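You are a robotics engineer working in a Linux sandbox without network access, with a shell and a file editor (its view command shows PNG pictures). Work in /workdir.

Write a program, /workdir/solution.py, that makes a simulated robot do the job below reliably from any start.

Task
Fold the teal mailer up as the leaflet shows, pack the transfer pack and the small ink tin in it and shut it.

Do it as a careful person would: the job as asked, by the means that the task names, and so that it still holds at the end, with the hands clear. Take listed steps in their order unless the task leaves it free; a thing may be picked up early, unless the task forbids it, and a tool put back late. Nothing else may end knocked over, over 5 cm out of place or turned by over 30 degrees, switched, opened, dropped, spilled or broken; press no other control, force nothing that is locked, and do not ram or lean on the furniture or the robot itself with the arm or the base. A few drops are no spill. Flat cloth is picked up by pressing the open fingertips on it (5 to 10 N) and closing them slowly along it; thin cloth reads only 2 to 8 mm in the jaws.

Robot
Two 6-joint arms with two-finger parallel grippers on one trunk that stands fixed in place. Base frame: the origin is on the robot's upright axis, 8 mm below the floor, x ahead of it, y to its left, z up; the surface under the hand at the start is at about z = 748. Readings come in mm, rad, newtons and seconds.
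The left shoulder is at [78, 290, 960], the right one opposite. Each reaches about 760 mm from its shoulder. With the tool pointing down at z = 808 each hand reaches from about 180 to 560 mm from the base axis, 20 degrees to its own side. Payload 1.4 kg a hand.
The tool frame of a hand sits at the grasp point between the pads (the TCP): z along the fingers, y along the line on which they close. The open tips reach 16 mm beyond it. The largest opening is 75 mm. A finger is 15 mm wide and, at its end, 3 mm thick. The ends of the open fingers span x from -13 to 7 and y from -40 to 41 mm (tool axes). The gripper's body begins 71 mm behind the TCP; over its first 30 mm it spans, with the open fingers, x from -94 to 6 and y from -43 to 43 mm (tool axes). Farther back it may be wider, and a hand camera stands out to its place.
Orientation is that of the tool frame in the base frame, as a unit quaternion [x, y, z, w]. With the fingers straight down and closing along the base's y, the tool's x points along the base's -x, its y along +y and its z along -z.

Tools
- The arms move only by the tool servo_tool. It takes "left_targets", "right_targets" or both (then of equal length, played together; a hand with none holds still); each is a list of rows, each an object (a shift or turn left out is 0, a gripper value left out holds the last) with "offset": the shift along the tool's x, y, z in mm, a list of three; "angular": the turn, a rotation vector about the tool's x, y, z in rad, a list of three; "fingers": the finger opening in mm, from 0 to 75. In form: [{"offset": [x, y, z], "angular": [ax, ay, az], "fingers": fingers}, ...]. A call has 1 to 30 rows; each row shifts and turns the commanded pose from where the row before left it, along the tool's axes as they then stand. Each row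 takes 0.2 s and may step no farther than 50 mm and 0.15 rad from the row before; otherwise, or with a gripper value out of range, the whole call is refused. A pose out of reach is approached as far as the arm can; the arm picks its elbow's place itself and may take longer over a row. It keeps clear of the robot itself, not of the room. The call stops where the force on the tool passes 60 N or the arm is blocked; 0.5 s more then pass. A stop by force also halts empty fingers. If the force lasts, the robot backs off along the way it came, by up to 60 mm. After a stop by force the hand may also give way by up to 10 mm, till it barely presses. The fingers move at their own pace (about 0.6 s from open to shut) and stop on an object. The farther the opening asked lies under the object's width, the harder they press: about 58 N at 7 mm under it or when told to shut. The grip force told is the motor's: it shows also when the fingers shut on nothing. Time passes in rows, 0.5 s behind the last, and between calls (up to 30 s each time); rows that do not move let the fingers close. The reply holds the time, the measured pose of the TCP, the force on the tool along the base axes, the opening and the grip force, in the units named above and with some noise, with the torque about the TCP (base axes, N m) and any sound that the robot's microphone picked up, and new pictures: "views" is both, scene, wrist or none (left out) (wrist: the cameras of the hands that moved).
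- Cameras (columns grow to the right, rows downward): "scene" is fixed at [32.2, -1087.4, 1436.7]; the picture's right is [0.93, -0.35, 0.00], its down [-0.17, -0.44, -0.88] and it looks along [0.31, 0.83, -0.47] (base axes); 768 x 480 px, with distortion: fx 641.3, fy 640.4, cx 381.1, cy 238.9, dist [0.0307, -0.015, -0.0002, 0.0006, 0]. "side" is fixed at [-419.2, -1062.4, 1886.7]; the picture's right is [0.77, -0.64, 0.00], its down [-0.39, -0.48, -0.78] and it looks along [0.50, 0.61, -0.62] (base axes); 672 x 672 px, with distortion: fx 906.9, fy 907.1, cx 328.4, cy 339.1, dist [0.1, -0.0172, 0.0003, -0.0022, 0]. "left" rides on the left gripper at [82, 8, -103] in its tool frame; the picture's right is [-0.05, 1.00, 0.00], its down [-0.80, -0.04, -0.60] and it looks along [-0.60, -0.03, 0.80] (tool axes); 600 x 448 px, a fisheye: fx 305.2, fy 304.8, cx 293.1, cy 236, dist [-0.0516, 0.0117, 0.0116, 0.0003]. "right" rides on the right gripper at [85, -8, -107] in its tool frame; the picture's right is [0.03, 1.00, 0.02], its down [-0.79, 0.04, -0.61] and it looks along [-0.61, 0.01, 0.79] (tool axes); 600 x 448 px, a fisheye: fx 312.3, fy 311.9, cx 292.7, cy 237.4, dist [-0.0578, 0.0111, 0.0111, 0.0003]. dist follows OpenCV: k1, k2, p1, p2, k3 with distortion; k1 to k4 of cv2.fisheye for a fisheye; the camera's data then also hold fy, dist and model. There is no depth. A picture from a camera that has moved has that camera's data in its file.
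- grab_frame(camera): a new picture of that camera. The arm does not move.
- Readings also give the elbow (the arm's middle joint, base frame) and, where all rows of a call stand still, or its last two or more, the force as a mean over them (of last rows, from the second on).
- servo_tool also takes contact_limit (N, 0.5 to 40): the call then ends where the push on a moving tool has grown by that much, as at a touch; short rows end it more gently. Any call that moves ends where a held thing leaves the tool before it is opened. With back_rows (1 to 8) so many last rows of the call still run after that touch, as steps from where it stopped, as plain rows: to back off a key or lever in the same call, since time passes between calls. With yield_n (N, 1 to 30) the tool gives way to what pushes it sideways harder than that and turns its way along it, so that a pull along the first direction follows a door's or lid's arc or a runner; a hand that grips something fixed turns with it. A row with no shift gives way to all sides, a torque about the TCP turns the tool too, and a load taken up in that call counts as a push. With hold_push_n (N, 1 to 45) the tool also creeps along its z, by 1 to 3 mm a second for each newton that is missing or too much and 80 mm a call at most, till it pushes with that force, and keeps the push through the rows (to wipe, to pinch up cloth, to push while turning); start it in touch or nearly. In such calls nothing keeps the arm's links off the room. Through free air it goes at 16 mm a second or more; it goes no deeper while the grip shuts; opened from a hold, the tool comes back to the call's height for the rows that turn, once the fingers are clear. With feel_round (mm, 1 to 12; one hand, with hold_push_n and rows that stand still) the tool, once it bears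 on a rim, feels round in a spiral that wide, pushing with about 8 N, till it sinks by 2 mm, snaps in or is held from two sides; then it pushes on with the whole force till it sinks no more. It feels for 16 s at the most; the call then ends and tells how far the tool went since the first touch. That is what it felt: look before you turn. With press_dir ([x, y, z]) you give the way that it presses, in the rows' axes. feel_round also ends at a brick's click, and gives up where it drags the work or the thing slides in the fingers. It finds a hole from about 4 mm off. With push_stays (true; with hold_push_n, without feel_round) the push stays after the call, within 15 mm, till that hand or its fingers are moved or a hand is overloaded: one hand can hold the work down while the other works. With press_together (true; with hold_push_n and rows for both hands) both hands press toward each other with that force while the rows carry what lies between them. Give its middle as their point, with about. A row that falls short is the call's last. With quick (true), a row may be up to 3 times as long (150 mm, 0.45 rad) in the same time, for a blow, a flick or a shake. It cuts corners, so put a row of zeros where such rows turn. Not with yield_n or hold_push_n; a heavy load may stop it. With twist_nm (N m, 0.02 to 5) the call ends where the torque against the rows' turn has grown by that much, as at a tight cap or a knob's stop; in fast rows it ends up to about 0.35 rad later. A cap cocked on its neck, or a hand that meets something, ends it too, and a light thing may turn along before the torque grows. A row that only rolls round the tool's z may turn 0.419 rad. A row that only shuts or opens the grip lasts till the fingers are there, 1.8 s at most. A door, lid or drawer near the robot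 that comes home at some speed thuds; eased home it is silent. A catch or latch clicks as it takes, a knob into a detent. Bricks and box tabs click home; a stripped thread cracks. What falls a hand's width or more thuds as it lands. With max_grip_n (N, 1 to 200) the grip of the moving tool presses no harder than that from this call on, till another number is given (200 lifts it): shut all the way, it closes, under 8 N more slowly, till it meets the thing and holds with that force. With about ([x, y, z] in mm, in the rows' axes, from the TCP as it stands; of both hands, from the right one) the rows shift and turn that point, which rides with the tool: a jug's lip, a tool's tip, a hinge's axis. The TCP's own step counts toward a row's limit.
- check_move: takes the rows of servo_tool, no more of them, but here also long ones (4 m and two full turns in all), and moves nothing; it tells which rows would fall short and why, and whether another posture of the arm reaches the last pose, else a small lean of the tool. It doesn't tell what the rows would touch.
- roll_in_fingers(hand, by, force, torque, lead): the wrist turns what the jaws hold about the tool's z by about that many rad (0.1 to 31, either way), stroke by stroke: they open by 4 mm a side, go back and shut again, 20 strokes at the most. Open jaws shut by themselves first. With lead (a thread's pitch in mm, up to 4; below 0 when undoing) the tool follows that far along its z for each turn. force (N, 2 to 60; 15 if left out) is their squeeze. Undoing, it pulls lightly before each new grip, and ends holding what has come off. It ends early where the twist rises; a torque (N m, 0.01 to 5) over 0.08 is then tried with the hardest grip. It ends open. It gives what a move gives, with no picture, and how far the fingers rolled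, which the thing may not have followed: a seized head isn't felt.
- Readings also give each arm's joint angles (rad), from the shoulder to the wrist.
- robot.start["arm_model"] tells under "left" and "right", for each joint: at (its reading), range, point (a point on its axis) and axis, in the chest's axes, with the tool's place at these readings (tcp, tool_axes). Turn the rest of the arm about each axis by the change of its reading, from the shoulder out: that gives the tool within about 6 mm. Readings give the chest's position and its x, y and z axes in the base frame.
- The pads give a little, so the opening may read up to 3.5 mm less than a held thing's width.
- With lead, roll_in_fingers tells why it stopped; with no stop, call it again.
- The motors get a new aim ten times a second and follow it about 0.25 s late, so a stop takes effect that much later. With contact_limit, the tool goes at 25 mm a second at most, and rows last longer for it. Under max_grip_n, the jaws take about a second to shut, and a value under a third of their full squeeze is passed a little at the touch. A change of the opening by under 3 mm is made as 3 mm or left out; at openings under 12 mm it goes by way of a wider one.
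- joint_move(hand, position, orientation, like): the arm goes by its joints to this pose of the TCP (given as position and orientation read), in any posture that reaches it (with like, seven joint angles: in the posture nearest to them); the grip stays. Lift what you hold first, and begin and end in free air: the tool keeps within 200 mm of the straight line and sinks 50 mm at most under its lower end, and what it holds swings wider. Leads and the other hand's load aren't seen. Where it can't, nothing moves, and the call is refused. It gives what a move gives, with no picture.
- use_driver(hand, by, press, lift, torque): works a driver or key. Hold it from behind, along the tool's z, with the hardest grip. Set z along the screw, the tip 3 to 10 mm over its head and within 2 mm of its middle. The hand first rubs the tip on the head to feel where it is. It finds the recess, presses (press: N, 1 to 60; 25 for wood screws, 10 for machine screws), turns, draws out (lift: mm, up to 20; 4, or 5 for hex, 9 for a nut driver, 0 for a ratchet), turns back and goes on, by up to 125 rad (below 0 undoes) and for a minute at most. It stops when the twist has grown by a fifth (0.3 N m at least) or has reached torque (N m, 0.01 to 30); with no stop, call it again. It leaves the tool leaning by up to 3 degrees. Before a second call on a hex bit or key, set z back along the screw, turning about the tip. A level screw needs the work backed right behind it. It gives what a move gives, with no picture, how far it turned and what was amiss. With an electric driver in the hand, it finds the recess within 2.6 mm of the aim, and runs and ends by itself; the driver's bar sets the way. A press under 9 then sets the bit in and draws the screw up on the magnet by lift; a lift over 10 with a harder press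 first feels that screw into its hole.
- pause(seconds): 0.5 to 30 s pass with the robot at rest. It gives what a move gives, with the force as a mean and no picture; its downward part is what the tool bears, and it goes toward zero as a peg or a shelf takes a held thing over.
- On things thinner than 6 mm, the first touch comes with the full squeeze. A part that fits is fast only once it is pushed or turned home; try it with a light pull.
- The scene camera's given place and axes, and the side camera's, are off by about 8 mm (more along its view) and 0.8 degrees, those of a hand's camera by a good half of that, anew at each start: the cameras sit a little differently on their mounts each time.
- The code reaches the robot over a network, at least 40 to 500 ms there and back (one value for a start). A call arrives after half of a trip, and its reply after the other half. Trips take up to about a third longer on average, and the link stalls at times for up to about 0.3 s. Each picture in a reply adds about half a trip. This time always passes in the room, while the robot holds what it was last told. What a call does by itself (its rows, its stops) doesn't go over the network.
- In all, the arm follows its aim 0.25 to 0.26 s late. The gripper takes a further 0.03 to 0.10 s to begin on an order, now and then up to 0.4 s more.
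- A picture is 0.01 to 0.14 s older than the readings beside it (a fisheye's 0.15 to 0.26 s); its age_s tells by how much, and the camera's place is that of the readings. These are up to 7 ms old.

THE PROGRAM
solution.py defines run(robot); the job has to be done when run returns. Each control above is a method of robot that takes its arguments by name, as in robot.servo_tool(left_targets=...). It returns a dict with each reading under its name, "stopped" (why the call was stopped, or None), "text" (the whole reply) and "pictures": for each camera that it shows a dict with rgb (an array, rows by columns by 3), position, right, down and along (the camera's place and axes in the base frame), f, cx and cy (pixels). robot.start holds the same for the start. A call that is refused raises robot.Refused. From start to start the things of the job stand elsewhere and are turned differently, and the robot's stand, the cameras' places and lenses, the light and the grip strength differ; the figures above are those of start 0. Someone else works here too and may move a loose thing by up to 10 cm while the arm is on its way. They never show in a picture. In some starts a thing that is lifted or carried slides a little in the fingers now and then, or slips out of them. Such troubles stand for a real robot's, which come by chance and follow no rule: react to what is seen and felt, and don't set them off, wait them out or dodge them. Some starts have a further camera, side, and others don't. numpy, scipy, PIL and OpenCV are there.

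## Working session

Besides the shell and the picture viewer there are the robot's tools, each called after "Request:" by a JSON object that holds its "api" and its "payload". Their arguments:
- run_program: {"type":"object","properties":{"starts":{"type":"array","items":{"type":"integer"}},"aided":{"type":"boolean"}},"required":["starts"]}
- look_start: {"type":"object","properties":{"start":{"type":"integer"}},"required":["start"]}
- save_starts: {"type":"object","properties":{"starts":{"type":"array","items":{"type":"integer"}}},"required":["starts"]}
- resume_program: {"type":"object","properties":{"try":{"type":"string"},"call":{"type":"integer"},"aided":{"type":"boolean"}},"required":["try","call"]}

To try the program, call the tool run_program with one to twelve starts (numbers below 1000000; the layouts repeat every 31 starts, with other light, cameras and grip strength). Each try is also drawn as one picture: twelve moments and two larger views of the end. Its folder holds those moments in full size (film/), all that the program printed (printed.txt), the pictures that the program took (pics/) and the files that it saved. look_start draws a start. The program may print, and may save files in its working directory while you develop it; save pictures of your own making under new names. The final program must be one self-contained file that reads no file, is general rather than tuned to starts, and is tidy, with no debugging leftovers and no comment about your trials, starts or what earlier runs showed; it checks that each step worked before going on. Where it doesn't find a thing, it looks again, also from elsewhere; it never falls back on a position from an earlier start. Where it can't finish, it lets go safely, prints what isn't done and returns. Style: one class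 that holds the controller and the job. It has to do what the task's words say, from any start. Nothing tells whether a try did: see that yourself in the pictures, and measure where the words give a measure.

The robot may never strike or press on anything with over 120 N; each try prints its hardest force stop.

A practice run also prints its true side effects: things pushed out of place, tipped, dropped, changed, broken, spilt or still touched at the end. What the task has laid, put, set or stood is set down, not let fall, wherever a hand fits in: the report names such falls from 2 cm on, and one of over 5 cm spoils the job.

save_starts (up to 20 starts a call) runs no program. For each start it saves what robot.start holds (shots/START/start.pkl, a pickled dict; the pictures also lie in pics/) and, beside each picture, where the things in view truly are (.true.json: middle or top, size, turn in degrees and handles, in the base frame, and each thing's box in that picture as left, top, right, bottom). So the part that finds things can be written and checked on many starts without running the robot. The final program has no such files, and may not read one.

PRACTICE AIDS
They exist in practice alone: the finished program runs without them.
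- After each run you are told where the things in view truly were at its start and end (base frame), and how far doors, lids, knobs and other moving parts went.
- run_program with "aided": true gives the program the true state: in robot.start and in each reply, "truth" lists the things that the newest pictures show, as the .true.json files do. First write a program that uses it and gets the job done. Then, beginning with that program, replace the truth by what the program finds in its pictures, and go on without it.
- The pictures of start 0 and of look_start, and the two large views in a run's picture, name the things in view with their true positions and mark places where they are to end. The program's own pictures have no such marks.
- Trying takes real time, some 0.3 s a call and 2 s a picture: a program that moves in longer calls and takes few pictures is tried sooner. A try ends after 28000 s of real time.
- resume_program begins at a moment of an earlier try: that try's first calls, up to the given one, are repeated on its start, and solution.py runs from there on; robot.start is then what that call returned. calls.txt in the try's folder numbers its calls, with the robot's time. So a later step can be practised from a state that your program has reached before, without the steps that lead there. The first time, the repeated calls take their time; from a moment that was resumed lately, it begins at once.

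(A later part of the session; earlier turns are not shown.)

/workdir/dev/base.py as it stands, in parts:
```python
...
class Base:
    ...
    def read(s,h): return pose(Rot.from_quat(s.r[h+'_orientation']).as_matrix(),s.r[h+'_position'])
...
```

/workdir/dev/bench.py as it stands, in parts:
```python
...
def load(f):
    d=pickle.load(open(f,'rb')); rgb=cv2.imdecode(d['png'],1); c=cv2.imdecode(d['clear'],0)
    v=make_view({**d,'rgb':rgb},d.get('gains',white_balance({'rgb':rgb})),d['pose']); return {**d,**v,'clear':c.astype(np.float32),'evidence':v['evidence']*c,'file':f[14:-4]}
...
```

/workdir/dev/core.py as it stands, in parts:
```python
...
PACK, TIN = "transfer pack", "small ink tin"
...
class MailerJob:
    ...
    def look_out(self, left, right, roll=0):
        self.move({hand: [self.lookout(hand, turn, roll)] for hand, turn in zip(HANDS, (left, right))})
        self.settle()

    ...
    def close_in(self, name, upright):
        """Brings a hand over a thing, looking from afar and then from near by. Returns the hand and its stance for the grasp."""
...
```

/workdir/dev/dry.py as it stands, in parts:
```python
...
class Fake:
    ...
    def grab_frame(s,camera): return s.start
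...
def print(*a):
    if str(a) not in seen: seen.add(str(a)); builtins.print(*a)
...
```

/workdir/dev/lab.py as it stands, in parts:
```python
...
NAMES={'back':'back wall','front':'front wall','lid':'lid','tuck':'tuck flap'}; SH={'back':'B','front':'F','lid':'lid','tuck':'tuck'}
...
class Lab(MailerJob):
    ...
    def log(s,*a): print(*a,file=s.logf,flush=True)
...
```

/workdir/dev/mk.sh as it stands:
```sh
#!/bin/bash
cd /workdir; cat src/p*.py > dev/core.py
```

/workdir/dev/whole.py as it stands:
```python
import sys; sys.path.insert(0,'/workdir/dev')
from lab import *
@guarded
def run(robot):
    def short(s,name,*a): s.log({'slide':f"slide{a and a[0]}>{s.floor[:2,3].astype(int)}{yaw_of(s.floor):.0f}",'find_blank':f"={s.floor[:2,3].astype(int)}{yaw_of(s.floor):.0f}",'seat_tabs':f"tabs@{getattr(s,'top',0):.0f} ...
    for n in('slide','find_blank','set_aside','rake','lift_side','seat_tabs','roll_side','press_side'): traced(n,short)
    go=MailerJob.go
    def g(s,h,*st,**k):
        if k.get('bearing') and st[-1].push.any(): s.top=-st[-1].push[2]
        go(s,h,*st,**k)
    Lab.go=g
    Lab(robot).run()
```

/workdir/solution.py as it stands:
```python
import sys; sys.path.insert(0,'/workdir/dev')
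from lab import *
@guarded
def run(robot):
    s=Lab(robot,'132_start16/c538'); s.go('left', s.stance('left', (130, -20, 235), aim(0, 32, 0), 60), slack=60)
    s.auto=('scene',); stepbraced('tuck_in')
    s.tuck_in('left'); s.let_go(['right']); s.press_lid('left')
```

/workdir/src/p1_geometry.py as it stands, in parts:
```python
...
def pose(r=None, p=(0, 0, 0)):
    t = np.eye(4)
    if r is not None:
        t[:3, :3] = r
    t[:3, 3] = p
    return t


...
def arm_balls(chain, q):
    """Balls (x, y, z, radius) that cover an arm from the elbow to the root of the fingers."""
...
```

Request:
{"api": "resume_program", "payload": {"try": "132_start16", "call": 538, "aided": true}}

```text
start 16: the program ran to its end; ended at 943 s after 31 calls; force stops 0; side effects: none; picture: runs/134_start16/film.png
truly, at the start (base frame, mm): teal mailer middle [393.0, -168.0, 740.0], turned -118.0 degrees; transfer pack middle [494.0, 206.0, 747.0], turned 141.0 degrees; teal mailer inside top [397.0, -170.0, 741.0], turned -118.0 degrees; small ink tin middle [388.0, -503.0, 747.0], turned -167.0 degrees; teal mailer right inner wall middle [298.0, -349.0, 740.0], turned to 0.0 degrees (shut 90.0, open 0.0); teal mailer right wall top middle [314.0, -318.0, 740.0], turned to 0.0 degrees (shut 90.0, open 0.0); teal mailer right outer wall middle [330.0, -288.0, 740.0], turned to 0.0 degrees (shut 90.0, open 0.0); teal mailer right back ear middle [415.0, -324.0, 740.0], turned to 0.0 degrees (shut 90.0, open 0.0); teal mailer right front ear middle [253.0, -238.0, 740.0], turned to -0.0 degrees (shut 90.0, open 0.0); teal mailer right lid wing middle [503.0, -357.0, 740.0], turned to 0.0 degrees (shut 90.0, open 0.0)
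truly, at the end (base frame, mm): teal mailer middle [447.0, -4.0, 740.0], turned -94.0 degrees; transfer pack middle [445.0, 24.0, 750.0], turned 85.0 degrees; teal mailer inside top [451.0, -4.0, 741.0], turned -94.0 degrees; small ink tin middle [438.0, -56.0, 750.0], turned -47.0 degrees; teal mailer right wall top middle [439.0, -104.0, 803.0], turned to 89.2 degrees (shut 90.0, open 0.0); teal mailer right lid wing middle [441.0, -96.0, 777.0], turned to 89.1 degrees (shut 90.0, open 0.0); teal mailer right outer wall middle [439.0, -107.0, 772.0], turned to 89.6 degrees (shut 90.0, open 0.0); teal mailer right inner wall middle [440.0, -100.0, 772.0], turned to 90.2 degrees (shut 90.0, open 0.0); teal mailer lid middle [448.0, -4.0, 801.0], turned to 91.4 degrees (shut 90.0, open 0.0); teal mailer tuck flap middle [388.0, 1.0, 770.0], turned to 88.1 degrees (shut 90.0, open 0.0); teal mailer front wall middle [385.0, 1.0, 771.0], turned to 89.0 degrees (shut 90.0, open 0.0); teal mailer back wall middle [508.0, -8.0, 772.0], turned to 90.8 degrees (shut 90.0, open 0.0); teal mailer left wall top middle [455.0, 96.0, 803.0], turned to 90.5 degrees (shut 90.0, open 0.0); teal mailer left lid wing middle [455.0, 86.0, 777.0], turned to 93.7 degrees (shut 90.0, open 0.0); teal mailer left inner wall middle [454.0, 92.0, 772.0], turned to 88.8 degrees (shut 90.0, open 0.0); teal mailer left outer wall middle [455.0, 99.0, 772.0], turned to 89.6 degrees (shut 90.0, open 0.0)
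truly, parts that move: teal mailer right inner wall turns from 90 (shut) to 0 (open) degrees: 0 at the start, 0 to 90.2 on the way, 90.2 at the end; teal mailer right wall top turns from 90 (shut) to 0 (open) degrees: 0 at the start, 0 to 89.2 on the way, 89.2 at the end; teal mailer right outer wall turns from 90 (shut) to 0 (open) degrees: 0 at the start, 0 to 89.8 on the way, 89.6 at the end; teal mailer right back ear turns from 90 (shut) to 0 (open) degrees: 0 at the start, 0 to 0 on the way, 0 at the end; teal mailer right front ear turns from 90 (shut) to 0 (open) degrees: -0 at the start, -0 to -0 on the way, -0 at the end; teal mailer right lid wing turns from 90 (shut) to 0 (open) degrees: 0 at the start, 0 to 89.1 on the way, 89.1 at the end; teal mailer left lid wing turns from 90 (shut) to 0 (open) degrees: 93.7 at the start, 93.7 to 93.7 on the way, 93.7 at the end; teal mailer front wall turns from 90 (shut) to 0 (open) degrees: 89.4 at the start, 89 to 89.5 on the way, 89 at the end
```

```bash
cd /workdir; ./L | sed 's/ r\[.*//'
```

```text
134_start16
1 tuck_in | B=90 F=89 lid=6 tuck=63 Lo=90 Lt=91 Li=89 Lw=94 Ro=90 Rt=89 Ri=90 Rw=87 | box[1 3 0] l[48 56 240] e[-1 3 2] f[1 -5 -2] w72
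2 tuck_in | lid=30 tuck=118 | box[1 3 0] l[26 1 136] e[3 -2 3] f[1 1 6] w44 g2
3 braced | | box[1 3 0] l[26 0 136] e[3 -3 2] f[0 -1 6] w44 g3
4 braced | lid=36 | box[1 3 0] l[26 -7 130] e[4 -2 3] f[0 2 6] w44 g3
5 braced | lid=41 | box[1 3 0] l[26 -13 123] e[4 -2 3] f[1 1 5] w44 g2
6 braced | lid=47 | box[1 3 0] l[26 -18 116] e[4 -3 3] f[1 1 6] w44 g2
7 braced | lid=53 | box[1 3 0] l[27 -23 107] e[4 -3 3] f[0 -1 7] w44 g2
8 braced | lid=60 | box[1 3 0] l[27 -26 97] e[5 -2 1] f[1 -4 5] w44 g3
9 braced | lid=66 | box[1 3 0] l[28 -29 88] e[5 -2 0] f[2 -6 8] w44 g3
10 braced | lid=76 tuck=116 | box[1 3 0] l[28 -31 74] e[6 -2 -5] f[3 -5 7] w44 g3
11 braced | | box[1 3 0] l[27 -33 74] e[4 -2 -5] f[1 -2 5] w44 g3
12 braced | | box[1 3 0] l[27 -33 74] e[5 -2 -5] f[1 -1 5] w44 g3
13 let_go | | box[1 3 0] l[27 -33 74] e[5 -2 -5] f[1 -2 6] w44 g3
14 press_lid | lid=91 tuck=88 Rw=89 | box[1 3 0] l[24 -48 64] e[3 3 -1] f[1 0 -2] w64
15 press_lid | | box[1 3 0] l[22 -57 231] e[1 0 -3] f[0 0 -2] w73
```

```bash
cd /workdir; python3 - <<'E'
p='dev/whole.py'; t=open(p).read()
t=t.replace("    Lab(robot).run()\n","    s=Lab(robot); s.run()\n    if s.truth: s.robot.grab_frame(camera='scene'); s.log('END',*[f\"{SH[k]}{s.truth['teal mailer '+NAMES[k]]['now']:.0f}\" for k in('lid','tuck')])\n")
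open(p,'w').write(t)
E
cp dev/whole.py solution.py; python3 dev/dry.py 1 2>&1 | grep -v "card\|SHELF\|arms 2"; cat /tmp/dry/err.txt
```

```text
The mailer is folded, packed and shut.
dry done
cat: /tmp/dry/err.txt: No such file or directory
```

Request:
{"api": "run_program", "payload": {"starts": [23,24,26,28], "aided": true}}

```text
start 23: the program ran to its end; ended at 933 s after 617 calls; force stops 0; side effects: none; picture: runs/135_start23/film.png
truly, at the start (base frame, mm): teal mailer middle [471.0, -239.0, 732.0], turned -23.0 degrees; transfer pack middle [561.0, 139.0, 740.0], turned -86.0 degrees; teal mailer inside top [473.0, -235.0, 733.0], turned -23.0 degrees; small ink tin middle [339.0, -465.0, 740.0], turned 103.0 degrees; teal mailer left front ear middle [318.0, -274.0, 732.0], turned to -0.0 degrees (shut 90.0, open 0.0); teal mailer left wall top middle [315.0, -173.0, 732.0], turned to -0.0 degrees (shut 90.0, open 0.0); teal mailer left inner wall middle [283.0, -159.0, 732.0], turned to -0.0 degrees (shut 90.0, open 0.0); teal mailer left outer wall middle [347.0, -186.0, 732.0], turned to -0.0 degrees (shut 90.0, open 0.0); teal mailer front wall middle [435.0, -324.0, 732.0], turned to 0.0 degrees (shut 90.0, open 0.0); teal mailer left back ear middle [389.0, -105.0, 732.0], turned to 0.0 degrees (shut 90.0, open 0.0); teal mailer back wall middle [507.0, -153.0, 732.0], turned to -0.0 degrees (shut 90.0, open 0.0); teal mailer right front ear middle [553.0, -373.0, 732.0], turned to -0.0 degrees (shut 90.0, open 0.0); teal mailer left lid wing middle [437.0, -23.0, 732.0], turned to 0.0 degrees (shut 90.0, open 0.0); teal mailer right outer wall middle [596.0, -291.0, 732.0], turned to 0.0 degrees (shut 90.0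, open 0.0)
truly, at the end (base frame, mm): teal mailer middle [420.0, -4.0, 732.0], turned -90.0 degrees; transfer pack middle [418.0, 25.0, 743.0], turned 90.0 degrees; teal mailer inside top [424.0, -4.0, 733.0], turned -90.0 degrees; small ink tin middle [339.0, -465.0, 740.0], turned 103.0 degrees; teal mailer right front ear middle [385.0, -104.0, 762.0], turned to 89.5 degrees (shut 90.0, open 0.0); teal mailer left wall top middle [420.0, 96.0, 795.0], turned to 88.0 degrees (shut 90.0, open 0.0); teal mailer left front ear middle [386.0, 96.0, 762.0], turned to 89.5 degrees (shut 90.0, open 0.0); teal mailer right wall top middle [419.0, -105.0, 795.0], turned to 88.5 degrees (shut 90.0, open 0.0); teal mailer front wall middle [358.0, -4.0, 763.0], turned to 89.3 degrees (shut 90.0, open 0.0); teal mailer right outer wall middle [419.0, -108.0, 763.0], turned to 89.6 degrees (shut 90.0, open 0.0); teal mailer left lid wing middle [505.0, 88.0, 856.0], turned to 88.9 degrees (shut 90.0, open 0.0); teal mailer right inner wall middle [419.0, -101.0, 764.0], turned to 90.9 degrees (shut 90.0, open 0.0); teal mailer left outer wall middle [420.0, 99.0, 763.0], turned to 89.6 degrees (shut 90.0, open 0.0); teal mailer left inner wall middle [420.0, 92.0, 764.0], turned to 91.3 degrees (shut 90.0, open 0.0); teal mailer left back ear middle [454.0, 96.0, 762.0], turned to 89.5 degrees (shut 90.0, open 0.0); teal mailer right back ear middle [453.0, -105.0, 762.0], turned to 89.5 degrees (shut 90.0, open 0.0)
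truly, parts that move: teal mailer left front ear turns from 90 (shut) to 0 (open) degrees: -0 at the start, -74.1 to 160.9 on the way, 89.5 at the end; teal mailer left wall top turns from 90 (shut) to 0 (open) degrees: -0 at the start, -0 to 98.7 on the way, 88 at the end; teal mailer left inner wall turns from 90 (shut) to 0 (open) degrees: -0 at the start, -0 to 111 on the way, 91.3 at the end; teal mailer left outer wall turns from 90 (shut) to 0 (open) degrees: -0 at the start, -0 to 90.4 on the way, 89.6 at the end; teal mailer front wall turns from 90 (shut) to 0 (open) degrees: 0 at the start, 0 to 160 on the way, 89.3 at the end; teal mailer left back ear turns from 90 (shut) to 0 (open) degrees: 0 at the start, 0 to 172 on the way, 89.5 at the end; teal mailer back wall turns from 90 (shut) to 0 (open) degrees: -0 at the start, -0.1 to 92.2 on the way, 89.5 at the end; teal mailer right front ear turns from 90 (shut) to 0 (open) degrees: -0 at the start, -74.2 to 160.8 on the way, 89.5 at the end
Trying again: a move was cut short (right hand out of reach, approached as far as the arm can: row 1 (row 1: the arm would meet the robot's body; short by 40.0 mm and 0.0 rad)).
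Trying again: a move was cut short (right hand out of reach, approached as far as the arm can: row 1 (row 1: the arm would meet the robot's body; short by 40.0 mm and 0.0 rad)).
Trying again: a move was cut short (right hand out of reach, approached as far as the arm can: row 1 (row 1: the arm would meet the robot's body; short by 37.0 mm and 0.0 rad)).
Trying again: a move was cut short (right hand out of reach, approached as far as the arm can: row 1 (row 1: the arm would meet the robot's body; short by 39.0 mm and 0.0 rad)).
Trying again: a move was cut short (right hand out of reach, approached as far as the arm can: row 8 (row 8: the arm would meet the robot's body; short by 29.0 mm and 0.0 rad)).
SystemError('too many troubles') RuntimeError("a move was cut short (right hand out of reach, approached as far as the arm can: row 8 (row 8: the arm would meet the robot's body; shor [('run', 12), ('run', 1962), ('work', 1955), ('_attempt', 129), ('attempt', 1939), ('pack', 1893), ('_attempt', 129), ('attempt', 1944), ('_recover', 133)]

start 24: the program ran to its end; ended at 894 s after 541 calls; force stops 0; side effects: none; picture: runs/135_start24/film.png
truly, at the start (base frame, mm): teal mailer middle [456.0, 92.0, 739.0], turned -140.0 degrees; transfer pack middle [315.0, 322.0, 746.0], turned 74.0 degrees; teal mailer inside top [459.0, 89.0, 741.0], turned -140.0 degrees; small ink tin middle [613.0, -361.0, 747.0], turned -176.0 degrees; teal mailer front wall middle [397.0, 163.0, 739.0], turned to 0.0 degrees (shut 90.0, open 0.0); teal mailer left front ear middle [495.0, 244.0, 739.0], turned to -0.0 degrees (shut 90.0, open 0.0); teal mailer right front ear middle [300.0, 81.0, 739.0], turned to -0.0 degrees (shut 90.0, open 0.0); teal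 mailer left outer wall middle [560.0, 178.0, 739.0], turned to 0.0 degrees (shut 90.0, open 0.0); teal mailer left wall top middle [587.0, 200.0, 739.0], turned to 0.0 degrees (shut 90.0, open 0.0); teal mailer right outer wall middle [352.0, 5.0, 739.0], turned to 0.0 degrees (shut 90.0, open 0.0); teal mailer left inner wall middle [613.0, 222.0, 739.0], turned to 0.0 degrees (shut 90.0, open 0.0); teal mailer right wall top middle [326.0, -17.0, 739.0], turned to 0.0 degrees (shut 90.0, open 0.0); teal mailer back wall middle [516.0, 20.0, 739.0], turned to -0.0 degrees (shut 90.0, open 0.0); teal mailer left back ear middle [613.0, 103.0, 739.0], turned to 0.0 degrees (shut 90.0, open 0.0); teal mailer right inner wall middle [299.0, -39.0, 739.0], turned to 0.0 degrees (shut 90.0, open 0.0); teal mailer right back ear middle [417.0, -60.0, 739.0], turned to 0.0 degrees (shut 90.0, open 0.0)
truly, at the end (base frame, mm): teal mailer middle [417.0, -12.0, 739.0], turned -93.0 degrees; transfer pack middle [415.0, 16.0, 749.0], turned -94.0 degrees; small ink tin middle [411.0, -70.0, 750.0], turned -83.0 degrees; teal mailer right wall top middle [412.0, -112.0, 802.0], turned to 87.3 degrees (shut 90.0, open 0.0); teal mailer left wall top middle [422.0, 88.0, 802.0], turned to 87.9 degrees (shut 90.0, open 0.0); teal mailer right outer wall middle [411.0, -115.0, 771.0], turned to 89.6 degrees (shut 90.0, open 0.0); teal mailer left front ear middle [387.0, 90.0, 770.0], turned to 89.5 degrees (shut 90.0, open 0.0); teal mailer right lid wing middle [412.0, -104.0, 776.0], turned to 89.1 degrees (shut 90.0, open 0.0); teal mailer right inner wall middle [412.0, -108.0, 772.0], turned to 92.0 degrees (shut 90.0, open 0.0); teal mailer left outer wall middle [422.0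, 92.0, 771.0], turned to 89.6 degrees (shut 90.0, open 0.0); teal mailer left lid wing middle [421.0, 79.0, 776.0], turned to 92.7 degrees (shut 90.0, open 0.0); teal mailer left inner wall middle [421.0, 85.0, 771.0], turned to 91.5 degrees (shut 90.0, open 0.0); teal mailer left back ear middle [455.0, 87.0, 769.0], turned to 89.6 degrees (shut 90.0, open 0.0); teal mailer lid middle [417.0, -12.0, 800.0], turned to 91.0 degrees (shut 90.0, open 0.0); teal mailer front wall middle [355.0, -9.0, 770.0], turned to 89.2 degrees (shut 90.0, open 0.0); teal mailer tuck flap middle [358.0, -9.0, 769.0], turned to 88.6 degrees (shut 90.0, open 0.0)
truly, parts that move: teal mailer front wall turns from 90 (shut) to 0 (open) degrees: 0 at the start, 0 to 162 on the way, 89.2 at the end; teal mailer left front ear turns from 90 (shut) to 0 (open) degrees: -0 at the start, -78.9 to 161.8 on the way, 89.5 at the end; teal mailer right front ear turns from 90 (shut) to 0 (open) degrees: -0 at the start, -78.9 to 161.5 on the way, 89.5 at the end; teal mailer left outer wall turns from 90 (shut) to 0 (open) degrees: 0 at the start, 0 to 90.4 on the way, 89.6 at the end; teal mailer left wall top turns from 90 (shut) to 0 (open) degrees: 0 at the start, 0 to 99.2 on the way, 87.9 at the end; teal mailer right outer wall turns from 90 (shut) to 0 (open) degrees: 0 at the start, 0 to 90.4 on the way, 89.6 at the end; teal mailer left inner wall turns from 90 (shut) to 0 (open) degrees: 0 at the start, 0 to 115.1 on the way, 91.5 at the end; teal mailer right wall top turns from 90 (shut) to 0 (open) degrees: 0 at the start, 0 to 89.2 on the way, 87.3 at the end
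The mailer is folded, packed and shut.

start 26: the program ran to its end; ended at 1057 s after 674 calls; force stops 0; side effects: none; picture: runs/135_start26/film.png
truly, at the start (base frame, mm): teal mailer middle [305.0, -17.0, 735.0], turned -81.0 degrees; transfer pack middle [411.0, 226.0, 742.0], turned -10.0 degrees; teal mailer inside top [309.0, -17.0, 736.0], turned -81.0 degrees; small ink tin middle [198.0, -432.0, 743.0], turned 26.0 degrees; teal mailer right wall top middle [332.0, -185.0, 735.0], turned to 0.0 degrees (shut 90.0, open 0.0); teal mailer right inner wall middle [338.0, -219.0, 735.0], turned to 0.0 degrees (shut 90.0, open 0.0); teal mailer right outer wall middle [327.0, -151.0, 735.0], turned to 0.0 degrees (shut 90.0, open 0.0); teal mailer left outer wall middle [283.0, 116.0, 735.0], turned to 0.0 degrees (shut 90.0, open 0.0); teal mailer left front ear middle [194.0, 94.0, 735.0], turned to -0.0 degrees (shut 90.0, open 0.0); teal mailer front wall middle [213.0, -32.0, 735.0], turned to 0.0 degrees (shut 90.0, open 0.0); teal mailer left wall top middle [277.0, 150.0, 735.0], turned to 0.0 degrees (shut 90.0, open 0.0); teal mailer right back ear middle [416.0, -128.0, 735.0], turned to 0.0 degrees (shut 90.0, open 0.0); teal mailer right front ear middle [235.0, -158.0, 735.0], turned to -0.0 degrees (shut 90.0, open 0.0); teal mailer left back ear middle [375.0, 123.0, 735.0], turned to 0.0 degrees (shut 90.0, open 0.0); teal mailer back wall middle [397.0, -2.0, 735.0], turned to -0.0 degrees (shut 90.0, open 0.0); teal mailer left inner wall middle [272.0, 184.0, 735.0], turned to 0.0 degrees (shut 90.0, open 0.0)
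truly, at the end (base frame, mm): teal mailer middle [406.0, -11.0, 735.0], turned -90.0 degrees; transfer pack middle [404.0, 18.0, 745.0], turned -91.0 degrees; teal mailer inside top [410.0, -11.0, 736.0], turned -90.0 degrees; small ink tin middle [198.0, -432.0, 743.0], turned 26.0 degrees; teal mailer left wall top middle [407.0, 89.0, 798.0], turned to 88.9 degrees (shut 90.0, open 0.0); teal mailer left lid wing middle [494.0, 79.0, 858.0], turned to 94.9 degrees (shut 90.0, open 0.0); teal mailer left front ear middle [372.0, 89.0, 766.0], turned to 89.5 degrees (shut 90.0, open 0.0); teal mailer left outer wall middle [407.0, 92.0, 767.0], turned to 89.6 degrees (shut 90.0, open 0.0); teal mailer left inner wall middle [407.0, 85.0, 767.0], turned to 90.4 degrees (shut 90.0, open 0.0); teal mailer left back ear middle [441.0, 89.0, 766.0], turned to 89.5 degrees (shut 90.0, open 0.0); teal mailer right front ear middle [371.0, -111.0, 766.0], turned to 89.5 degrees (shut 90.0, open 0.0); teal mailer right wall top middle [406.0, -111.0, 798.0], turned to 85.5 degrees (shut 90.0, open 0.0); teal mailer front wall middle [344.0, -11.0, 766.0], turned to 89.2 degrees (shut 90.0, open 0.0); teal mailer right outer wall middle [406.0, -115.0, 767.0], turned to 89.6 degrees (shut 90.0, open 0.0); teal mailer lid middle [510.0, -11.0, 841.0], turned to -42.9 degrees (shut 90.0, open 0.0); teal mailer right inner wall middle [406.0, -108.0, 768.0], turned to 93.8 degrees (shut 90.0, open 0.0)
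truly, parts that move: teal mailer right wall top turns from 90 (shut) to 0 (open) degrees: 0 at the start, 0 to 87.5 on the way, 85.5 at the end; teal mailer right inner wall turns from 90 (shut) to 0 (open) degrees: 0 at the start, 0 to 119.3 on the way, 93.8 at the end; teal mailer right outer wall turns from 90 (shut) to 0 (open) degrees: 0 at the start, 0 to 90.4 on the way, 89.6 at the end; teal mailer left outer wall turns from 90 (shut) to 0 (open) degrees: 0 at the start, 0 to 90.4 on the way, 89.6 at the end; teal mailer left front ear turns from 90 (shut) to 0 (open) degrees: -0 at the start, -73 to 160.8 on the way, 89.5 at the end; teal mailer front wall turns from 90 (shut) to 0 (open) degrees: 0 at the start, 0 to 159.6 on the way, 89.2 at the end; teal mailer left wall top turns from 90 (shut) to 0 (open) degrees: 0 at the start, 0 to 98.6 on the way, 88.9 at the end; teal mailer right back ear turns from 90 (shut) to 0 (open) degrees: 0 at the start, 0 to 172 on the way, 89.5 at the end
Trying again: a move was cut short (right hand out of reach, approached as far as the arm can: row 2 (row 2: the arm would meet the robot's body; short by 21.0 mm and 0.105 rad)).
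Trying again: a move was cut short (right hand out of reach, approached as far as the arm can: row 1 (row 1: the arm would meet the robot's body; short by 16.0 mm and 0.07 rad)).
Trying again: a move was cut short (right hand out of reach, approached as far as the arm can: row 1 (row 1: the arm would meet the robot's body; short by 15.0 mm and 0.07 rad)).
Trying again: a move was cut short (right hand out of reach, approached as far as the arm can: row 1 (row 1: the arm would meet the robot's body; short by 21.0 mm and 0.087 rad)).
Trying again: a move was cut short (right hand out of reach, approached as far as the arm can: row 1 (row 1: the arm would meet the robot's body; short by 21.0 mm and 0.087 rad)).
SystemError('too many troubles') RuntimeError("a move was cut short (right hand out of reach, approached as far as the arm can: row 1 (row 1: the arm would meet the robot's body; shor [('run', 12), ('run', 1962), ('work', 1955), ('_attempt', 129), ('attempt', 1939), ('pack', 1893), ('_attempt', 129), ('attempt', 1944), ('_recover', 133)]

start 28: the program ran to its end; ended at 928 s after 524 calls; force stops 0; side effects: none; picture: runs/135_start28/film.png
truly, at the start (base frame, mm): teal mailer middle [435.0, -56.0, 747.0], turned -133.0 degrees; transfer pack middle [388.0, 345.0, 755.0], turned -55.0 degrees; teal mailer inside top [438.0, -59.0, 749.0], turned -133.0 degrees; small ink tin middle [381.0, -309.0, 755.0], turned 57.0 degrees; teal mailer right outer wall middle [343.0, -155.0, 747.0], turned to 0.0 degrees (shut 90.0, open 0.0); teal mailer right wall top middle [319.0, -181.0, 747.0], turned to 0.0 degrees (shut 90.0, open 0.0); teal mailer right front ear middle [281.0, -87.0, 747.0], turned to -0.0 degrees (shut 90.0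, open 0.0); teal mailer right inner wall middle [296.0, -206.0, 747.0], turned to 0.0 degrees (shut 90.0, open 0.0); teal mailer right back ear middle [415.0, -212.0, 747.0], turned to 0.0 degrees (shut 90.0, open 0.0); teal mailer front wall middle [367.0, 7.0, 747.0], turned to 0.0 degrees (shut 90.0, open 0.0); teal mailer left front ear middle [455.0, 100.0, 747.0], turned to -0.0 degrees (shut 90.0, open 0.0); teal mailer back wall middle [503.0, -120.0, 747.0], turned to -0.0 degrees (shut 90.0, open 0.0); teal mailer right lid wing middle [492.0, -267.0, 747.0], turned to 0.0 degrees (shut 90.0, open 0.0); teal mailer left outer wall middle [527.0, 43.0, 747.0], turned to 0.0 degrees (shut 90.0, open 0.0); teal mailer left wall top middle [551.0, 68.0, 747.0], turned to 0.0 degrees (shut 90.0, open 0.0); teal mailer left inner wall middle [574.0, 93.0, 747.0], turned to 0.0 degrees (shut 90.0, open 0.0)
truly, at the end (base frame, mm): teal mailer middle [427.0, -3.0, 747.0], turned -93.0 degrees; transfer pack middle [428.0, 28.0, 758.0], turned -94.0 degrees; teal mailer inside top [431.0, -3.0, 749.0], turned -93.0 degrees; small ink tin middle [419.0, -62.0, 758.0], turned 155.0 degrees; teal mailer right wall top middle [422.0, -103.0, 810.0], turned to 89.2 degrees (shut 90.0, open 0.0); teal mailer left wall top middle [433.0, 97.0, 811.0], turned to 88.1 degrees (shut 90.0, open 0.0); teal mailer left front ear middle [399.0, 99.0, 778.0], turned to 89.5 degrees (shut 90.0, open 0.0); teal mailer right front ear middle [387.0, -101.0, 778.0], turned to 89.5 degrees (shut 90.0, open 0.0); teal mailer right outer wall middle [422.0, -106.0, 779.0], turned to 89.6 degrees (shut 90.0, open 0.0); teal mailer left outer wall middle [433.0, 101.0, 779.0], turned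 to 89.6 degrees (shut 90.0, open 0.0); teal mailer right lid wing middle [422.0, -95.0, 785.0], turned to 89.1 degrees (shut 90.0, open 0.0); teal mailer left lid wing middle [433.0, 87.0, 785.0], turned to 95.3 degrees (shut 90.0, open 0.0); teal mailer left inner wall middle [433.0, 93.0, 780.0], turned to 91.3 degrees (shut 90.0, open 0.0); teal mailer right inner wall middle [422.0, -99.0, 779.0], turned to 90.1 degrees (shut 90.0, open 0.0); teal mailer right back ear middle [455.0, -105.0, 777.0], turned to 89.6 degrees (shut 90.0, open 0.0); teal mailer left back ear middle [466.0, 95.0, 777.0], turned to 89.6 degrees (shut 90.0, open 0.0)
truly, parts that move: teal mailer right outer wall turns from 90 (shut) to 0 (open) degrees: 0 at the start, 0 to 90.4 on the way, 89.6 at the end; teal mailer right wall top turns from 90 (shut) to 0 (open) degrees: 0 at the start, 0 to 90.4 on the way, 89.2 at the end; teal mailer right front ear turns from 90 (shut) to 0 (open) degrees: -0 at the start, -73.4 to 161.8 on the way, 89.5 at the end; teal mailer right inner wall turns from 90 (shut) to 0 (open) degrees: 0 at the start, 0 to 113.1 on the way, 90.1 at the end; teal mailer right back ear turns from 90 (shut) to 0 (open) degrees: 0 at the start, 0 to 172 on the way, 89.6 at the end; teal mailer front wall turns from 90 (shut) to 0 (open) degrees: 0 at the start, 0 to 159.7 on the way, 89.2 at the end; teal mailer left front ear turns from 90 (shut) to 0 (open) degrees: -0 at the start, -73.3 to 162.1 on the way, 89.5 at the end; teal mailer back wall turns from 90 (shut) to 0 (open) degrees: -0 at the start, -0 to 91.3 on the way, 91.2 at the end
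The mailer is folded, packed and shut.
```

```bash
cd /workdir; ./S 4
```

```text
## 135_start23 set_aside =[470 -232]-22 slide18>[408 0]-90 =[406 -42]-83 slide18>[408 0]-90 =[413 7]-91 (flat ok) >fold_side R @347 B=91 lid=-42 Lbe=90 Rbe=89 lift_side click, click tabs@24 roll_side @382 Rfe=90 Rt=80 Ri=100 ERR Rt+10 press_side @390 Ro=90 Rt=88 Ri=91 ERR Rt-10 >fold_side L @405 Rw=88 lift_side click, click tabs@19 roll_side @438 Lfe=90 Lo=90 Lt=81 Li=98 ERR Lt-8 press_side @446 Lt=89 Li=90 ERR Lt-14 >bring_back @462 Lw=89 ERR Lw+5 >pack pack >put_in pack filled 6464 [-29 -2 11] [461 -81 8] >pack tin >put_in tin KEY R hand out of reach, approached as far as the arm can row 8 (row 8: the arm would meet the robot's body; short by 5.0 mm and 0.0 rad) KEY R hand out of reach, approached as far as the arm can row 1 (row 1: the arm would meet the robot's body; short by 40.0 mm and 0.0 rad) TROUBLE 495 a move was cut short (R hand out of reach, approached as far as the arm can: row 1 (row 1: the arm would meet the robot's body; short by 40.0 mm a ['put_in:1337', 'pick:1263', 'close_in:1249', 'peer:1237', 'travel:1007'] KEY R hand out of reach, approached as far as the arm can row 1 (row 1: the arm would meet the robot's body; short by 15.0 mm and 0.035 rad) KEY R hand out of reach, approached as far as the arm can row 1 (row 1: the arm would meet the robot's body; short by 19.0 mm and 0.0 rad) f@505 | box[0 5] f@509 filled 6976 [-29 -2 11] [461 -81 8] >put_in tin KEY R hand out of reach, approached as far as the arm can row 8 (row 8: the arm would meet the robot's body; short by 6
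SystemError('too many troubles') RuntimeError("a move was cut short (right hand out of reach, approached as far as the arm can: row 8 (row 8: the arm would meet the robot's body; shor [('run', 12), ('run', 1962), ('work', 1955), ('_attempt', 129), ('attempt', 1939), ('pack', 1893), ('_attempt', 129), ('attempt', 1944), ('_recover', 133)] 
## 135_start24 set_aside =[451 99]-139 slide20>[400 0]-90 =[395 5]-91 (flat ok) >fold_side R @332 B=91 lid=-41 Lbe=88 Lw=90 Rbe=90 ERR F-9 lift_side @349 ERR F-5 click, click tabs@26 roll_side @369 B=88 Lbe=90 Ro=90 Rt=80 Ri=99 ERR Rt-10 press_side @377 Rt=89 ERR Rt-14 @383 Lbe=81 Rfe=90 Ri=91 >bring_back @393 Rw=89 | box[0 4] ERR Rw+5 >fold_side L lift_side @419 Lbe=90 Lw=93 click, click tabs@19 roll_side @435 Lfe=90 Lo=90 Lt=83 Li=96 | box[4 2] press_side @443 Lt=88 Li=92 | box[5 2] >pack pack >put_in pack filled 5696 [-28 -2 10] [337 215 8] >pack tin >put_in tin set_aside filled 8336 [-28 -2 10] [57 -2 11] >shut L shut 524 lid=4 tuck=64 END lid91 tuck89
The mailer is folded, packed and shut. 
## 135_start26 set_aside =[298 -12]-80 slide18>[396 0]-90 =[391 -2]-89 >calibrate >L wing >R wing @132 Lw=95 >lift_front R lift_front 162 ERR Rfe+8 @167 | box[1 4] ERR F+5 >lift_front R lift_front 179 Rfe=32 @186 F=23 | box[1 4] >raise_front R @201 F=46 @210 Rfe=0 @226 F=88 Lfe=-36 Rfe=-36 >turn_ear L @231 Rw=94 @240 Lfe=7 >turn_ear L @254 Lfe=85 >turn_ear R @268 Rfe=7 >turn_ear R @282 Rfe=86 >L back ear @287 | box[1 4] @305 Lbe=94 >R back ear @328 Rbe=94 >fold_side R @348 B=92 lid=-44 Lbe=90 Lw=89 Rbe=90 lift_side @365 ERR F-7 click, click tabs@26 roll_side @385 B=88 Rfe=90 Rt=82 Ri=97 ERR Rt+7 press_side @393 Ro=90 Rt=87 Ri=92 ERR Rt-9 @399 | box[1 5] >fold_side L @408 | box[1 4] lift_side @425 Lw=94 KEY stopped in row 1 (L) L the tool KEY stopped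 in row 2 (L) L the tool click, click tabs@19 roll_side @443 Lfe=90 Lo=90 Lt=90 Li=90 | box[4 3] press_side @451 | box[4 1] >pack pack >put_in pack filled 7696 [-29 -2 10] [407 -237 8] >pack tin >put_in tin KEY R hand out of reach, approached as far as the arm can row 2 (row 2: the arm would meet the robot's body; short by 21.0 mm and 0.105 rad) TROUBLE 485 a move was cut short (R hand out of reach, approached as far as the arm can: row 2 (row 2: the arm would meet the robot's body; short by 21.0 mm a ['put_in:1337', 'pick:1263', 'close_in:1246', 'nearer_hand:1325', 'search:1134', 'look_out:1103'] f@495 | box[2 6] f@499 filled 7744 [-29 -2 10] [407 -237 8] >put_in tin KEY R hand out of reach, approached as far as the arm can row 1 (row 1: the arm
SystemError('too many troubles') RuntimeError("a move was cut short (right hand out of reach, approached as far as the arm can: row 1 (row 1: the arm would meet the robot's body; shor [('run', 12), ('run', 1962), ('work', 1955), ('_attempt', 129), ('attempt', 1939), ('pack', 1893), ('_attempt', 129), ('attempt', 1944), ('_recover', 133)] 
## 135_start28 set_aside =[423 -49]-132 slide20>[400 0]-90 =[409 -1]-94 (flat ok) >fold_side R @341 B=91 lid=-40 Lbe=89 Rbe=88 lift_side KEY stopped in row 17 (R) L the tool click, click tabs@19 roll_side @375 Rfe=90 Rt=82 Ri=98 ERR Rt+8 press_side @383 Ro=90 Rt=89 @389 Ri=90 >fold_side L @398 Rw=90 | box[0 5] lift_side @415 | box[0 5] KEY stopped in row 17 (L) L the tool click, click tabs@19 roll_side @432 Lfe=90 Lo=90 Lt=83 Li=96 press_side @440 Lt=88 Li=91 | box[4 1] ERR Lt-7 >pack pack >put_in pack filled 7280 [-31 -1 11] [346 -32 8] >pack tin >put_in tin filled 9184 [-31 -1 11] [59 -4 11] >shut L shut 507 F=89 lid=3 tuck=64 END lid3 tuck64
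The mailer is folded, packed and shut. 
```

```bash
cd /workdir; sed -n '/^def arm_balls/,/^def finger_hull/p;/^def meets_trunk/,/^$/p' src/p1_geometry.py | head -50; sed -n '1,/def work_place/p' src/p5_placing.py
```

```text
def arm_balls(chain, q):
    """Balls (x, y, z, radius) that cover an arm from the elbow to the root of the fingers."""
    t, p, a = forward(chain, q)
    body = [(x, y, -96, 24) for x in (-10, -44, -78) for y in (-28, 28)]
    body += [(-44, 0, -130, 33), (-44, 0, -165, 33), (-44, 0, -195, 35), (15, 0, -130, 12), (50, 0, -130, 12)]
    body = np.array(body + [(93, 0, -130, 24)], float)
    links = [(*(p[3] + s * (p[2] - p[3])), 40) for s in np.linspace(0, 1, 7)] + [(*p[4], 42)]
    return np.r_[links, np.c_[apply(t, body[:, :3]), body[:, 3]]]


def meets_trunk(chain, q):
def meets_trunk(chain, q):
    """Whether the robot would turn an aim down for being too near its own trunk."""
    """Whether the robot would turn an aim down for being too near its own trunk."""
    x, _, z, radius = arm_balls(chain, q).T
    x, _, z, radius = arm_balls(chain, q).T
    return any(((x - radius < front) & (z + radius > low) & (z - radius < high)).any() for front, low, high in TRUNK)
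    return any(((x - radius < front) & (z + radius > low) & (z - radius < high)).any() for front, low, high in TRUNK)



# ------------------------------------------------------------------ the mailer

HALF_CARD = 1.5
WALL = 63.0


def die_line():
    """The blank's panels: name -> (parent, point on the crease, crease direction, outline)."""
    def both(half):
        return half + [(-x, y) for x, y in half[::-1]]

    panels = {
        "floor": (None, (0, 61.4), (-1, 0), both([(103.2, -61.4), (103.2, 61.4)])),
        "front": ("floor", (0, -61.4), (-1, 0), both([(99.8, -124.4), (99.8, -61.4)])),
        "back": ("floor", (0, 61.4), (1, 0), both([(99.8, 61.4), (99.8, 124.5)])),
        "lid": ("back", (0, 124.5), (1, 0), both([(92, 124.5), (92, 244.2)])),
        "tuck": ("lid", (0, 244.2), (1, 0), both([(88.5, 244.2), (88.5, 284), (84, 296), (72, 301)])),
    }
    ear = [(99.8, 64.5), (153, 64.5), (157, 68), (157, 106.5), (131, 120), (99.8, 122.5)]
    beside = {
        "outer": ("floor", 103.2, [(103.2, -61.4), (166.2, -61.4), (166.2, 61.4), (103.2, 61.4)]),
        "top": ("outer", 166.2, [(166.2, -58), (172.9, -58), (172.9, 58), (166.2, 58)]),
        "inner": ("top", 172.9, [(172.9, -58), (234, -55), (234, 55), (172.9, 58)]),
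        "front ear": ("front", 99.8, [(x, -y) for x, y in ear[::-1]]),
        "back ear": ("back", 99.8, ear),
        "wing": ("lid", 92, [(92, 128), (105, 132), (118, 141.5), (132, 157), (146.5, 178), (146.5, 220), (92, 238)]),
    }
    for side, s in (("left", -1), ("right", 1)):
        for name, (parent, crease, outline) in beside.items():

    # ---------------------------------------------------------- the pack and the tin

    def table(self):
        return self.floor[2, 3] - HALF_CARD

    def reaches(self, hand, *stances):
        farther = shift(*(-5 * heading(self.homeward(hand, stances[0].pose[:3, 3])[0])))
        return all(self.solve(hand, farther @ stance.pose, self.easy_posture(hand, stance))[1] < 1 for stance in stances)

    def spot(self, views):
        """Notes where the pack and the tin lie, by the pictures that agree and see them from nearest."""
        def possible(name, point):
            in_box = np.all(np.abs(apply(inv(self.floor), point)[:2]) < (115, 75))
            in_pack = name == TIN and PACK in self.things and np.linalg.norm(self.things[PACK].centre - point) < 45
            return not in_box and not in_pack and min(self.homeward(hand, point)[1] for hand in HANDS) < 720

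        found = [(things_in(view, self.table()), view["pose"][:3, 3]) for view in views]
        for name in (PACK, TIN):
            seen = [(thing, np.linalg.norm(thing.centre - eye) ** -3) for things, eye in found for thing in things.get(name, ())
                    if possible(name, thing.centre)]
            if seen and name not in self.packed:
                self.things[name] = max(seen, key=lambda a: a[1] + sum(w for t, w in seen if np.linalg.norm(t.centre - a[0].centre) < 30))[0]

    def grasp(self, hand, name, upright):
        """Open fingers on the table, astride a thing, as upright as the arm's reach allows; None if it is out of reach."""
        thing = self.things[name]
        home = self.homeward(hand, thing.centre)[0]
        best = home + 0.2 * wrap(yaw_of(self.goal[hand].pose) - home)
        sides = sorted((thing.yaw, thing.yaw + 180), key=lambda side: abs(wrap(side - best))) if name == PACK else [home]
        for lean in (0, 9, 18) if upright else (0, 9, 18, -10, 26, 34):
            for side in sides:
                stance = Stance(pose(aim(side, lean, side), thing.centre), 75, -UP)
                if self.reaches(hand, stance, raised(stance, 40)):
                    return stance

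    def rake(self, hand, name):
        """Draws a thing a little nearer with both fingertips behind it or, if they don't reach so far, on top of it."""
        def at(beyond, down=0, pull=0):
            point = thing.centre - beyond * heading(home) + height * UP
            return Stance(pose(aim(home, lean, home), point), opening, pull * heading(home) - down * UP)

        thing = self.things[name]
        home, reach = self.homeward(hand, thing.centre)
        depth = np.linalg.norm(heading(thing.yaw - home)[:2] * (thing.length, thing.width)) / 2
        if reach + depth < 625:
            start, end, height, lean, opening, down = min(depth + 20, 637 - reach), depth - 50, 0, 36, 34, 2
        else:
            start, height, lean, opening, down = min(0, 672 - reach), THING_HEIGHT, 45, 20, 7
            end = start - 55
        pull = 1.2 + 0.4 * down
        self.travel(hand, raised(at(start), 45))
        self.go(hand, at(start), at(start, down), at(start - 10, down, pull), at(end, down, pull), at(end + 4), raised(at(end + 10), 50), step=12)
        self.things[name] = thing._replace(centre=thing.centre + 50 * heading(home))

    def peer(self, hand, name, stance, distance, above):
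        """Looks at a thing from short of a stance, so that it shows some degrees above the fingertips. Tells if it is still there."""
        x, _, z = self.mount[hand][:3, 3]
        aside = (distance - THING_HEIGHT - z) * np.tan(np.arctan2(x, -z) - above * DEG) - x
        self.travel(hand, Stance(stance.pose @ shift(aside, 0, -distance), 75, np.zeros(3)))
        self.settle()
        expected = self.things.pop(name).centre
        self.spot([self.view(hand)])
        return name in self.things and np.linalg.norm(self.things[name].centre - expected) < 30

    def close_in(self, name, upright):
        """Brings a hand over a thing, looking from afar and then from near by. Returns the hand and its stance for the grasp."""
        for above in (0, -6, 6) * 3:
            hand, centre = self.nearer_hand(name), self.things[name].centre
            home = self.homeward(hand, centre)[0]
            stance = self.grasp(hand, name, upright)
            if not self.peer(hand, name, stance or Stance(pose(aim(home, 36, home), centre), 75, -UP), 125, above + (9 if stance else 14)):
                continue
            if not (stance := self.grasp(hand, name, upright)):
                self.rake(hand, name)
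                continue
            thing = self.things[name]
            seen = self.peer(hand, name, stance, 55, 2)
            self.things.setdefault(name, thing)    # from near by it may not show whole; a second look from afar then has to do
            if (seen or above) and (stance := self.grasp(hand, name, upright)):
                return hand, stance
        raise RuntimeError(f"the {name} wasn't found under the hand")

    def pick(self, name, upright=False):
        """Takes a thing off the table. Returns the hand, its pose in the thing's frame, and the thing."""
        hand, stance = self.close_in(name, upright)
        thing = self.things.pop(name)
        self.go(hand, raised(stance, 30))
        self.go(hand, pushing(stance, 0), pushing(stance, 2.5), pushing(stance, 2.5), step=10)
        height = (self.tip(hand) - stance.pose)[2, 3]
        if height > 11:
            raise RuntimeError(f"a finger came down on the {name}")
        stance = raised(stance, height + 3)
        self.go(hand, stance, stance)
        self.shut_on(hand, THING_GRIP)
        side = yaw_of(stance.pose)
        held = inv(flat_pose(*thing.centre, side)) @ self.tip(hand)
        held[1, 3], held[2, 3] = 0, held[2, 3] - height
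        self.source = hand, self.goal[hand]
        self.go(hand, raised(self.goal[hand], 22), step=15, sliding=0)
        self.check_held(hand)
        return hand, held, thing

    def shut_on(self, hand, force):
        state = self.aimed[hand], self.lag[hand], self.command[hand], self.goal[hand]._replace(opening=0)
        self.play({hand: [({"fingers": 0}, state)] + [({}, state)] * 3}, {"max_grip_n": force})

    def check_held(self, hand):
        if not 40 < self.width(hand) < 68:
            raise RuntimeError(f"the {hand} hand doesn't hold what it should")

    def put_back(self):
        """Returns a thing that is still in the fingers to where it was taken from."""
        (hand, stance), self.source = self.source, None
        self.check_held(hand)
        height = (self.goal[hand].pose - stance.pose)[2, 3]
        clear = 80 if np.linalg.norm((self.goal[hand].pose - self.floor)[:2, 3]) < 170 else 20
        self.go(hand, raised(self.goal[hand], max(0, clear - height))._replace(opening=0), raised(stance, clear), step=22, slack=60)
        self.set_down(hand, raised(stance, -3))

    def set_down(self, hand, *stances):
        """Lowers what a hand holds till it bears on what is under it, and lets go."""
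        last = stances[-1]._replace(push=-2 * UP)
        self.go(hand, *stances, last, last, step=12, sliding=0)
        free = Stance(pose(last.pose[:3, :3], (*last.pose[:2, 3], self.tip(hand)[2, 3] + 1)), self.width(hand) + 9, np.zeros(3))
        self.goal[hand], self.source = last._replace(opening=self.width(hand)), None
        self.go(hand, free, free, free, raised(free, 25), raised(free, 85), step=20, max_grip_n=200)

    def in_way(self, clear):
        return [name for name, thing in self.things.items() if look_up(clear, [thing.centre])[0] < thing.length / 2]

    def set_aside(self, name, clear):
        """Moves a thing to the nearest spot of the table that a chart gives as clear."""
        hand, thing, grid = self.nearer_hand(name), self.things[name], table_grid(self.table(), CELL)
        reach = np.linalg.norm((grid - self.chain[hand]["point"][0])[..., :2], axis=2)
        spare = np.min([clear - 12, self.ground - 15, self.room - 20], 0) - thing.length / 2
        cost = np.linalg.norm(grid - thing.centre, axis=2) + 4 * np.maximum(np.abs(reach - 340) - 100, 0) - 20 * np.minimum(spare, 0)
        spot = grid.reshape(-1, 3)[(cost + 1e4 * (grid[..., 0] < 250)).argmin()]
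        hand, held, thing = self.pick(name)
        side = self.homeward(hand, spot)[0]
        down = Stance(flat_pose(*spot, side) @ held, 0, np.zeros(3))
        self.go(hand, raised(down, 20), step=22, slack=40, sliding=0)
        self.set_down(hand, down)
        self.things[name] = thing._replace(centre=spot, yaw=side)

    def nearer_hand(self, name):
        if name not in self.things:
            self.search(name)
        return min(HANDS, key=lambda hand: self.homeward(hand, self.things[name].centre)[1])

    def put_in(self, name, x, aside):
        """Sets a thing down in the open box at a place along its width, coming down a little aside of that."""
        def at(x, y, z):
            frame = self.floor @ flat_pose(x, y, z + HALF_CARD, 90 - 90 * SIDE[hand])
            return Stance(frame @ held, 0, np.zeros(3))

        if self.homeward(self.nearer_hand(name), self.things[name].centre)[1] > 490:
            self.set_aside(name, distance_from(draw_blank([self.floor])))
        self.park(OTHER[self.nearer_hand(name)])
        hand, held, _ = self.pick(name, upright=True)
        self.go(hand, at(215 * SIDE[hand], -25, 28), at(185 * SIDE[hand], -25, 78), at(x + aside, -15, 78), step=25, slack=60, sliding=0)
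        self.check_held(hand)
        self.set_down(hand, at(x + aside, 1, 70), at(x + aside, 1, 8), at(x, 1, 4), at(x, 1, 0))

    # ---------------------------------------------------------- placing the mailer

    def work_place(self):
```

```bash
cd /workdir; grep -n "^TRUNK" src/p1_geometry.py; grep -h "robot's body" runs/135_start23/log.txt | sed 's/.*can row/row/' | head -12 | cut -c1-100; cd /tmp; python3 - <<'E'
import sys; sys.path.insert(0,'/workdir/dev')
from lab import *
for r,c in(('135_start23',499),('135_start26',479)):
  f=[f for f in sorted(glob.glob(f'/workdir/runs/{r}/c[0-9][0-9][0-9].pkl')) if int(f[-7:-4])<=c][-1]
  d=pickle.load(open(f,'rb')); print(f,d['things'])
  class R: start={}; Refused=KeyError
  s=Lab(R,f[14:-4])
  def play(plans,o):
    for h,p in plans.items():
        for k,(row,st) in enumerate(p):
            A=arm_balls(s.chain[h],st[0]); j=(A[:,0]-A[:,3])[7:].argmin()+7
            if h=='right' and k>len(p)-5: print(k+1,st[0].round(2).tolist(),st[3].pose[:3,3].round(),'elbow',A[6,:3].round(),'nearest',j,A[j].round())
        s.aimed[h],s.lag[h],s.command[h],s.goal[h]=p[-1][1]
    return len(p),''
  s.play=play; s.reply['stopped']=None
  def st(): raise SystemError
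  s.settle=st
  try: s.close_in(TIN,True) if TIN in s.things else s.look_out(-45,-45)
  except SystemError: pass
E
```

```text
111:TRUNK = ((158, 780, 843), (132, 692, 780), (182, 0, 692))    # its parts' fronts, bottoms and tops, with some room
row 8 (row 8: the arm would meet the robot's body; short by 5.0 mm and 0.0 rad)
row 1 (row 1: the arm would meet the robot's body; short by 40.0 mm and 0.0 rad)
TROUBLE 495 a move was cut short (right hand out of reach, approached as far as the arm can: row 1 (
row 1 (row 1: the arm would meet the robot's body; short by 15.0 mm and 0.035 rad)
row 1 (row 1: the arm would meet the robot's body; short by 19.0 mm and 0.0 rad)
row 8 (row 8: the arm would meet the robot's body; short by 6.0 mm and 0.0 rad)
row 1 (row 1: the arm would meet the robot's body; short by 40.0 mm and 0.0 rad)
TROUBLE 519 a move was cut short (right hand out of reach, approached as far as the arm can: row 1 (
row 1 (row 1: the arm would meet the robot's body; short by 14.0 mm and 0.035 rad)
row 1 (row 1: the arm would meet the robot's body; short by 20.0 mm and 0.0 rad)
row 7 (row 7: the arm would meet the robot's body; short by 4.0 mm and 0.0 rad)
row 1 (row 1: the arm would meet the robot's body; short by 37.0 mm and 0.0 rad)
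/workdir/runs/135_start23/c485.pkl {'small ink tin': Thing(centre=array([ 232.1, -213.7,  732.3]), yaw=87.24282836914062, length=51.33934783935547, width=47.535186767578125)}
5 [0.41, -0.02, 2.08, 1.13, 1.56, -0.02] [ 240. -212.  911.] elbow [  73. -294. 1224.] nearest 19 [ 166. -257. 1042.   24.]
6 [0.41, -0.11, 2.17, 1.17, 1.56, -0.01] [ 210. -225.  911.] elbow [  51. -304. 1222.] nearest 19 [ 140. -266. 1047.   24.]
7 [0.42, -0.08, 2.26, 1.06, 1.56, -0.01] [ 210. -225.  884.] elbow [  58. -301. 1223.] nearest 19 [ 139. -267. 1020.   24.]
8 [0.42, -0.04, 2.33, 0.94, 1.56, -0.01] [ 210. -225.  857.] elbow [  69. -296. 1224.] nearest 19 [ 139. -267.  993.   24.]
/workdir/runs/135_start26/c476.pkl {'small ink tin': Thing(centre=array([ 195.6, -428.3,  738.1]), yaw=13.48498249053955, length=48.134246826171875, width=46.86243438720703)}
11 [-0.58, -0.19, 2.22, 1.15, 1.6, 0.08] [ 194. -388.  913.] elbow [  34. -283. 1219.] nearest 19 [ 127. -333. 1044.   24.]
12 [-0.72, -0.2, 2.22, 1.16, 1.62, 0.05] [ 175. -409.  913.] elbow [  36. -279. 1219.] nearest 19 [ 117. -345. 1045.   24.]
13 [-0.72, -0.17, 2.3, 1.05, 1.62, 0.04] [ 175. -409.  888.] elbow [  41. -283. 1220.] nearest 19 [ 117. -345. 1020.   24.]
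14 [-0.72, -0.13, 2.38, 0.94, 1.62, 0.04] [ 175. -409.  863.] elbow [  49. -290. 1222.] nearest 19 [ 116. -345.  995.   24.]
```

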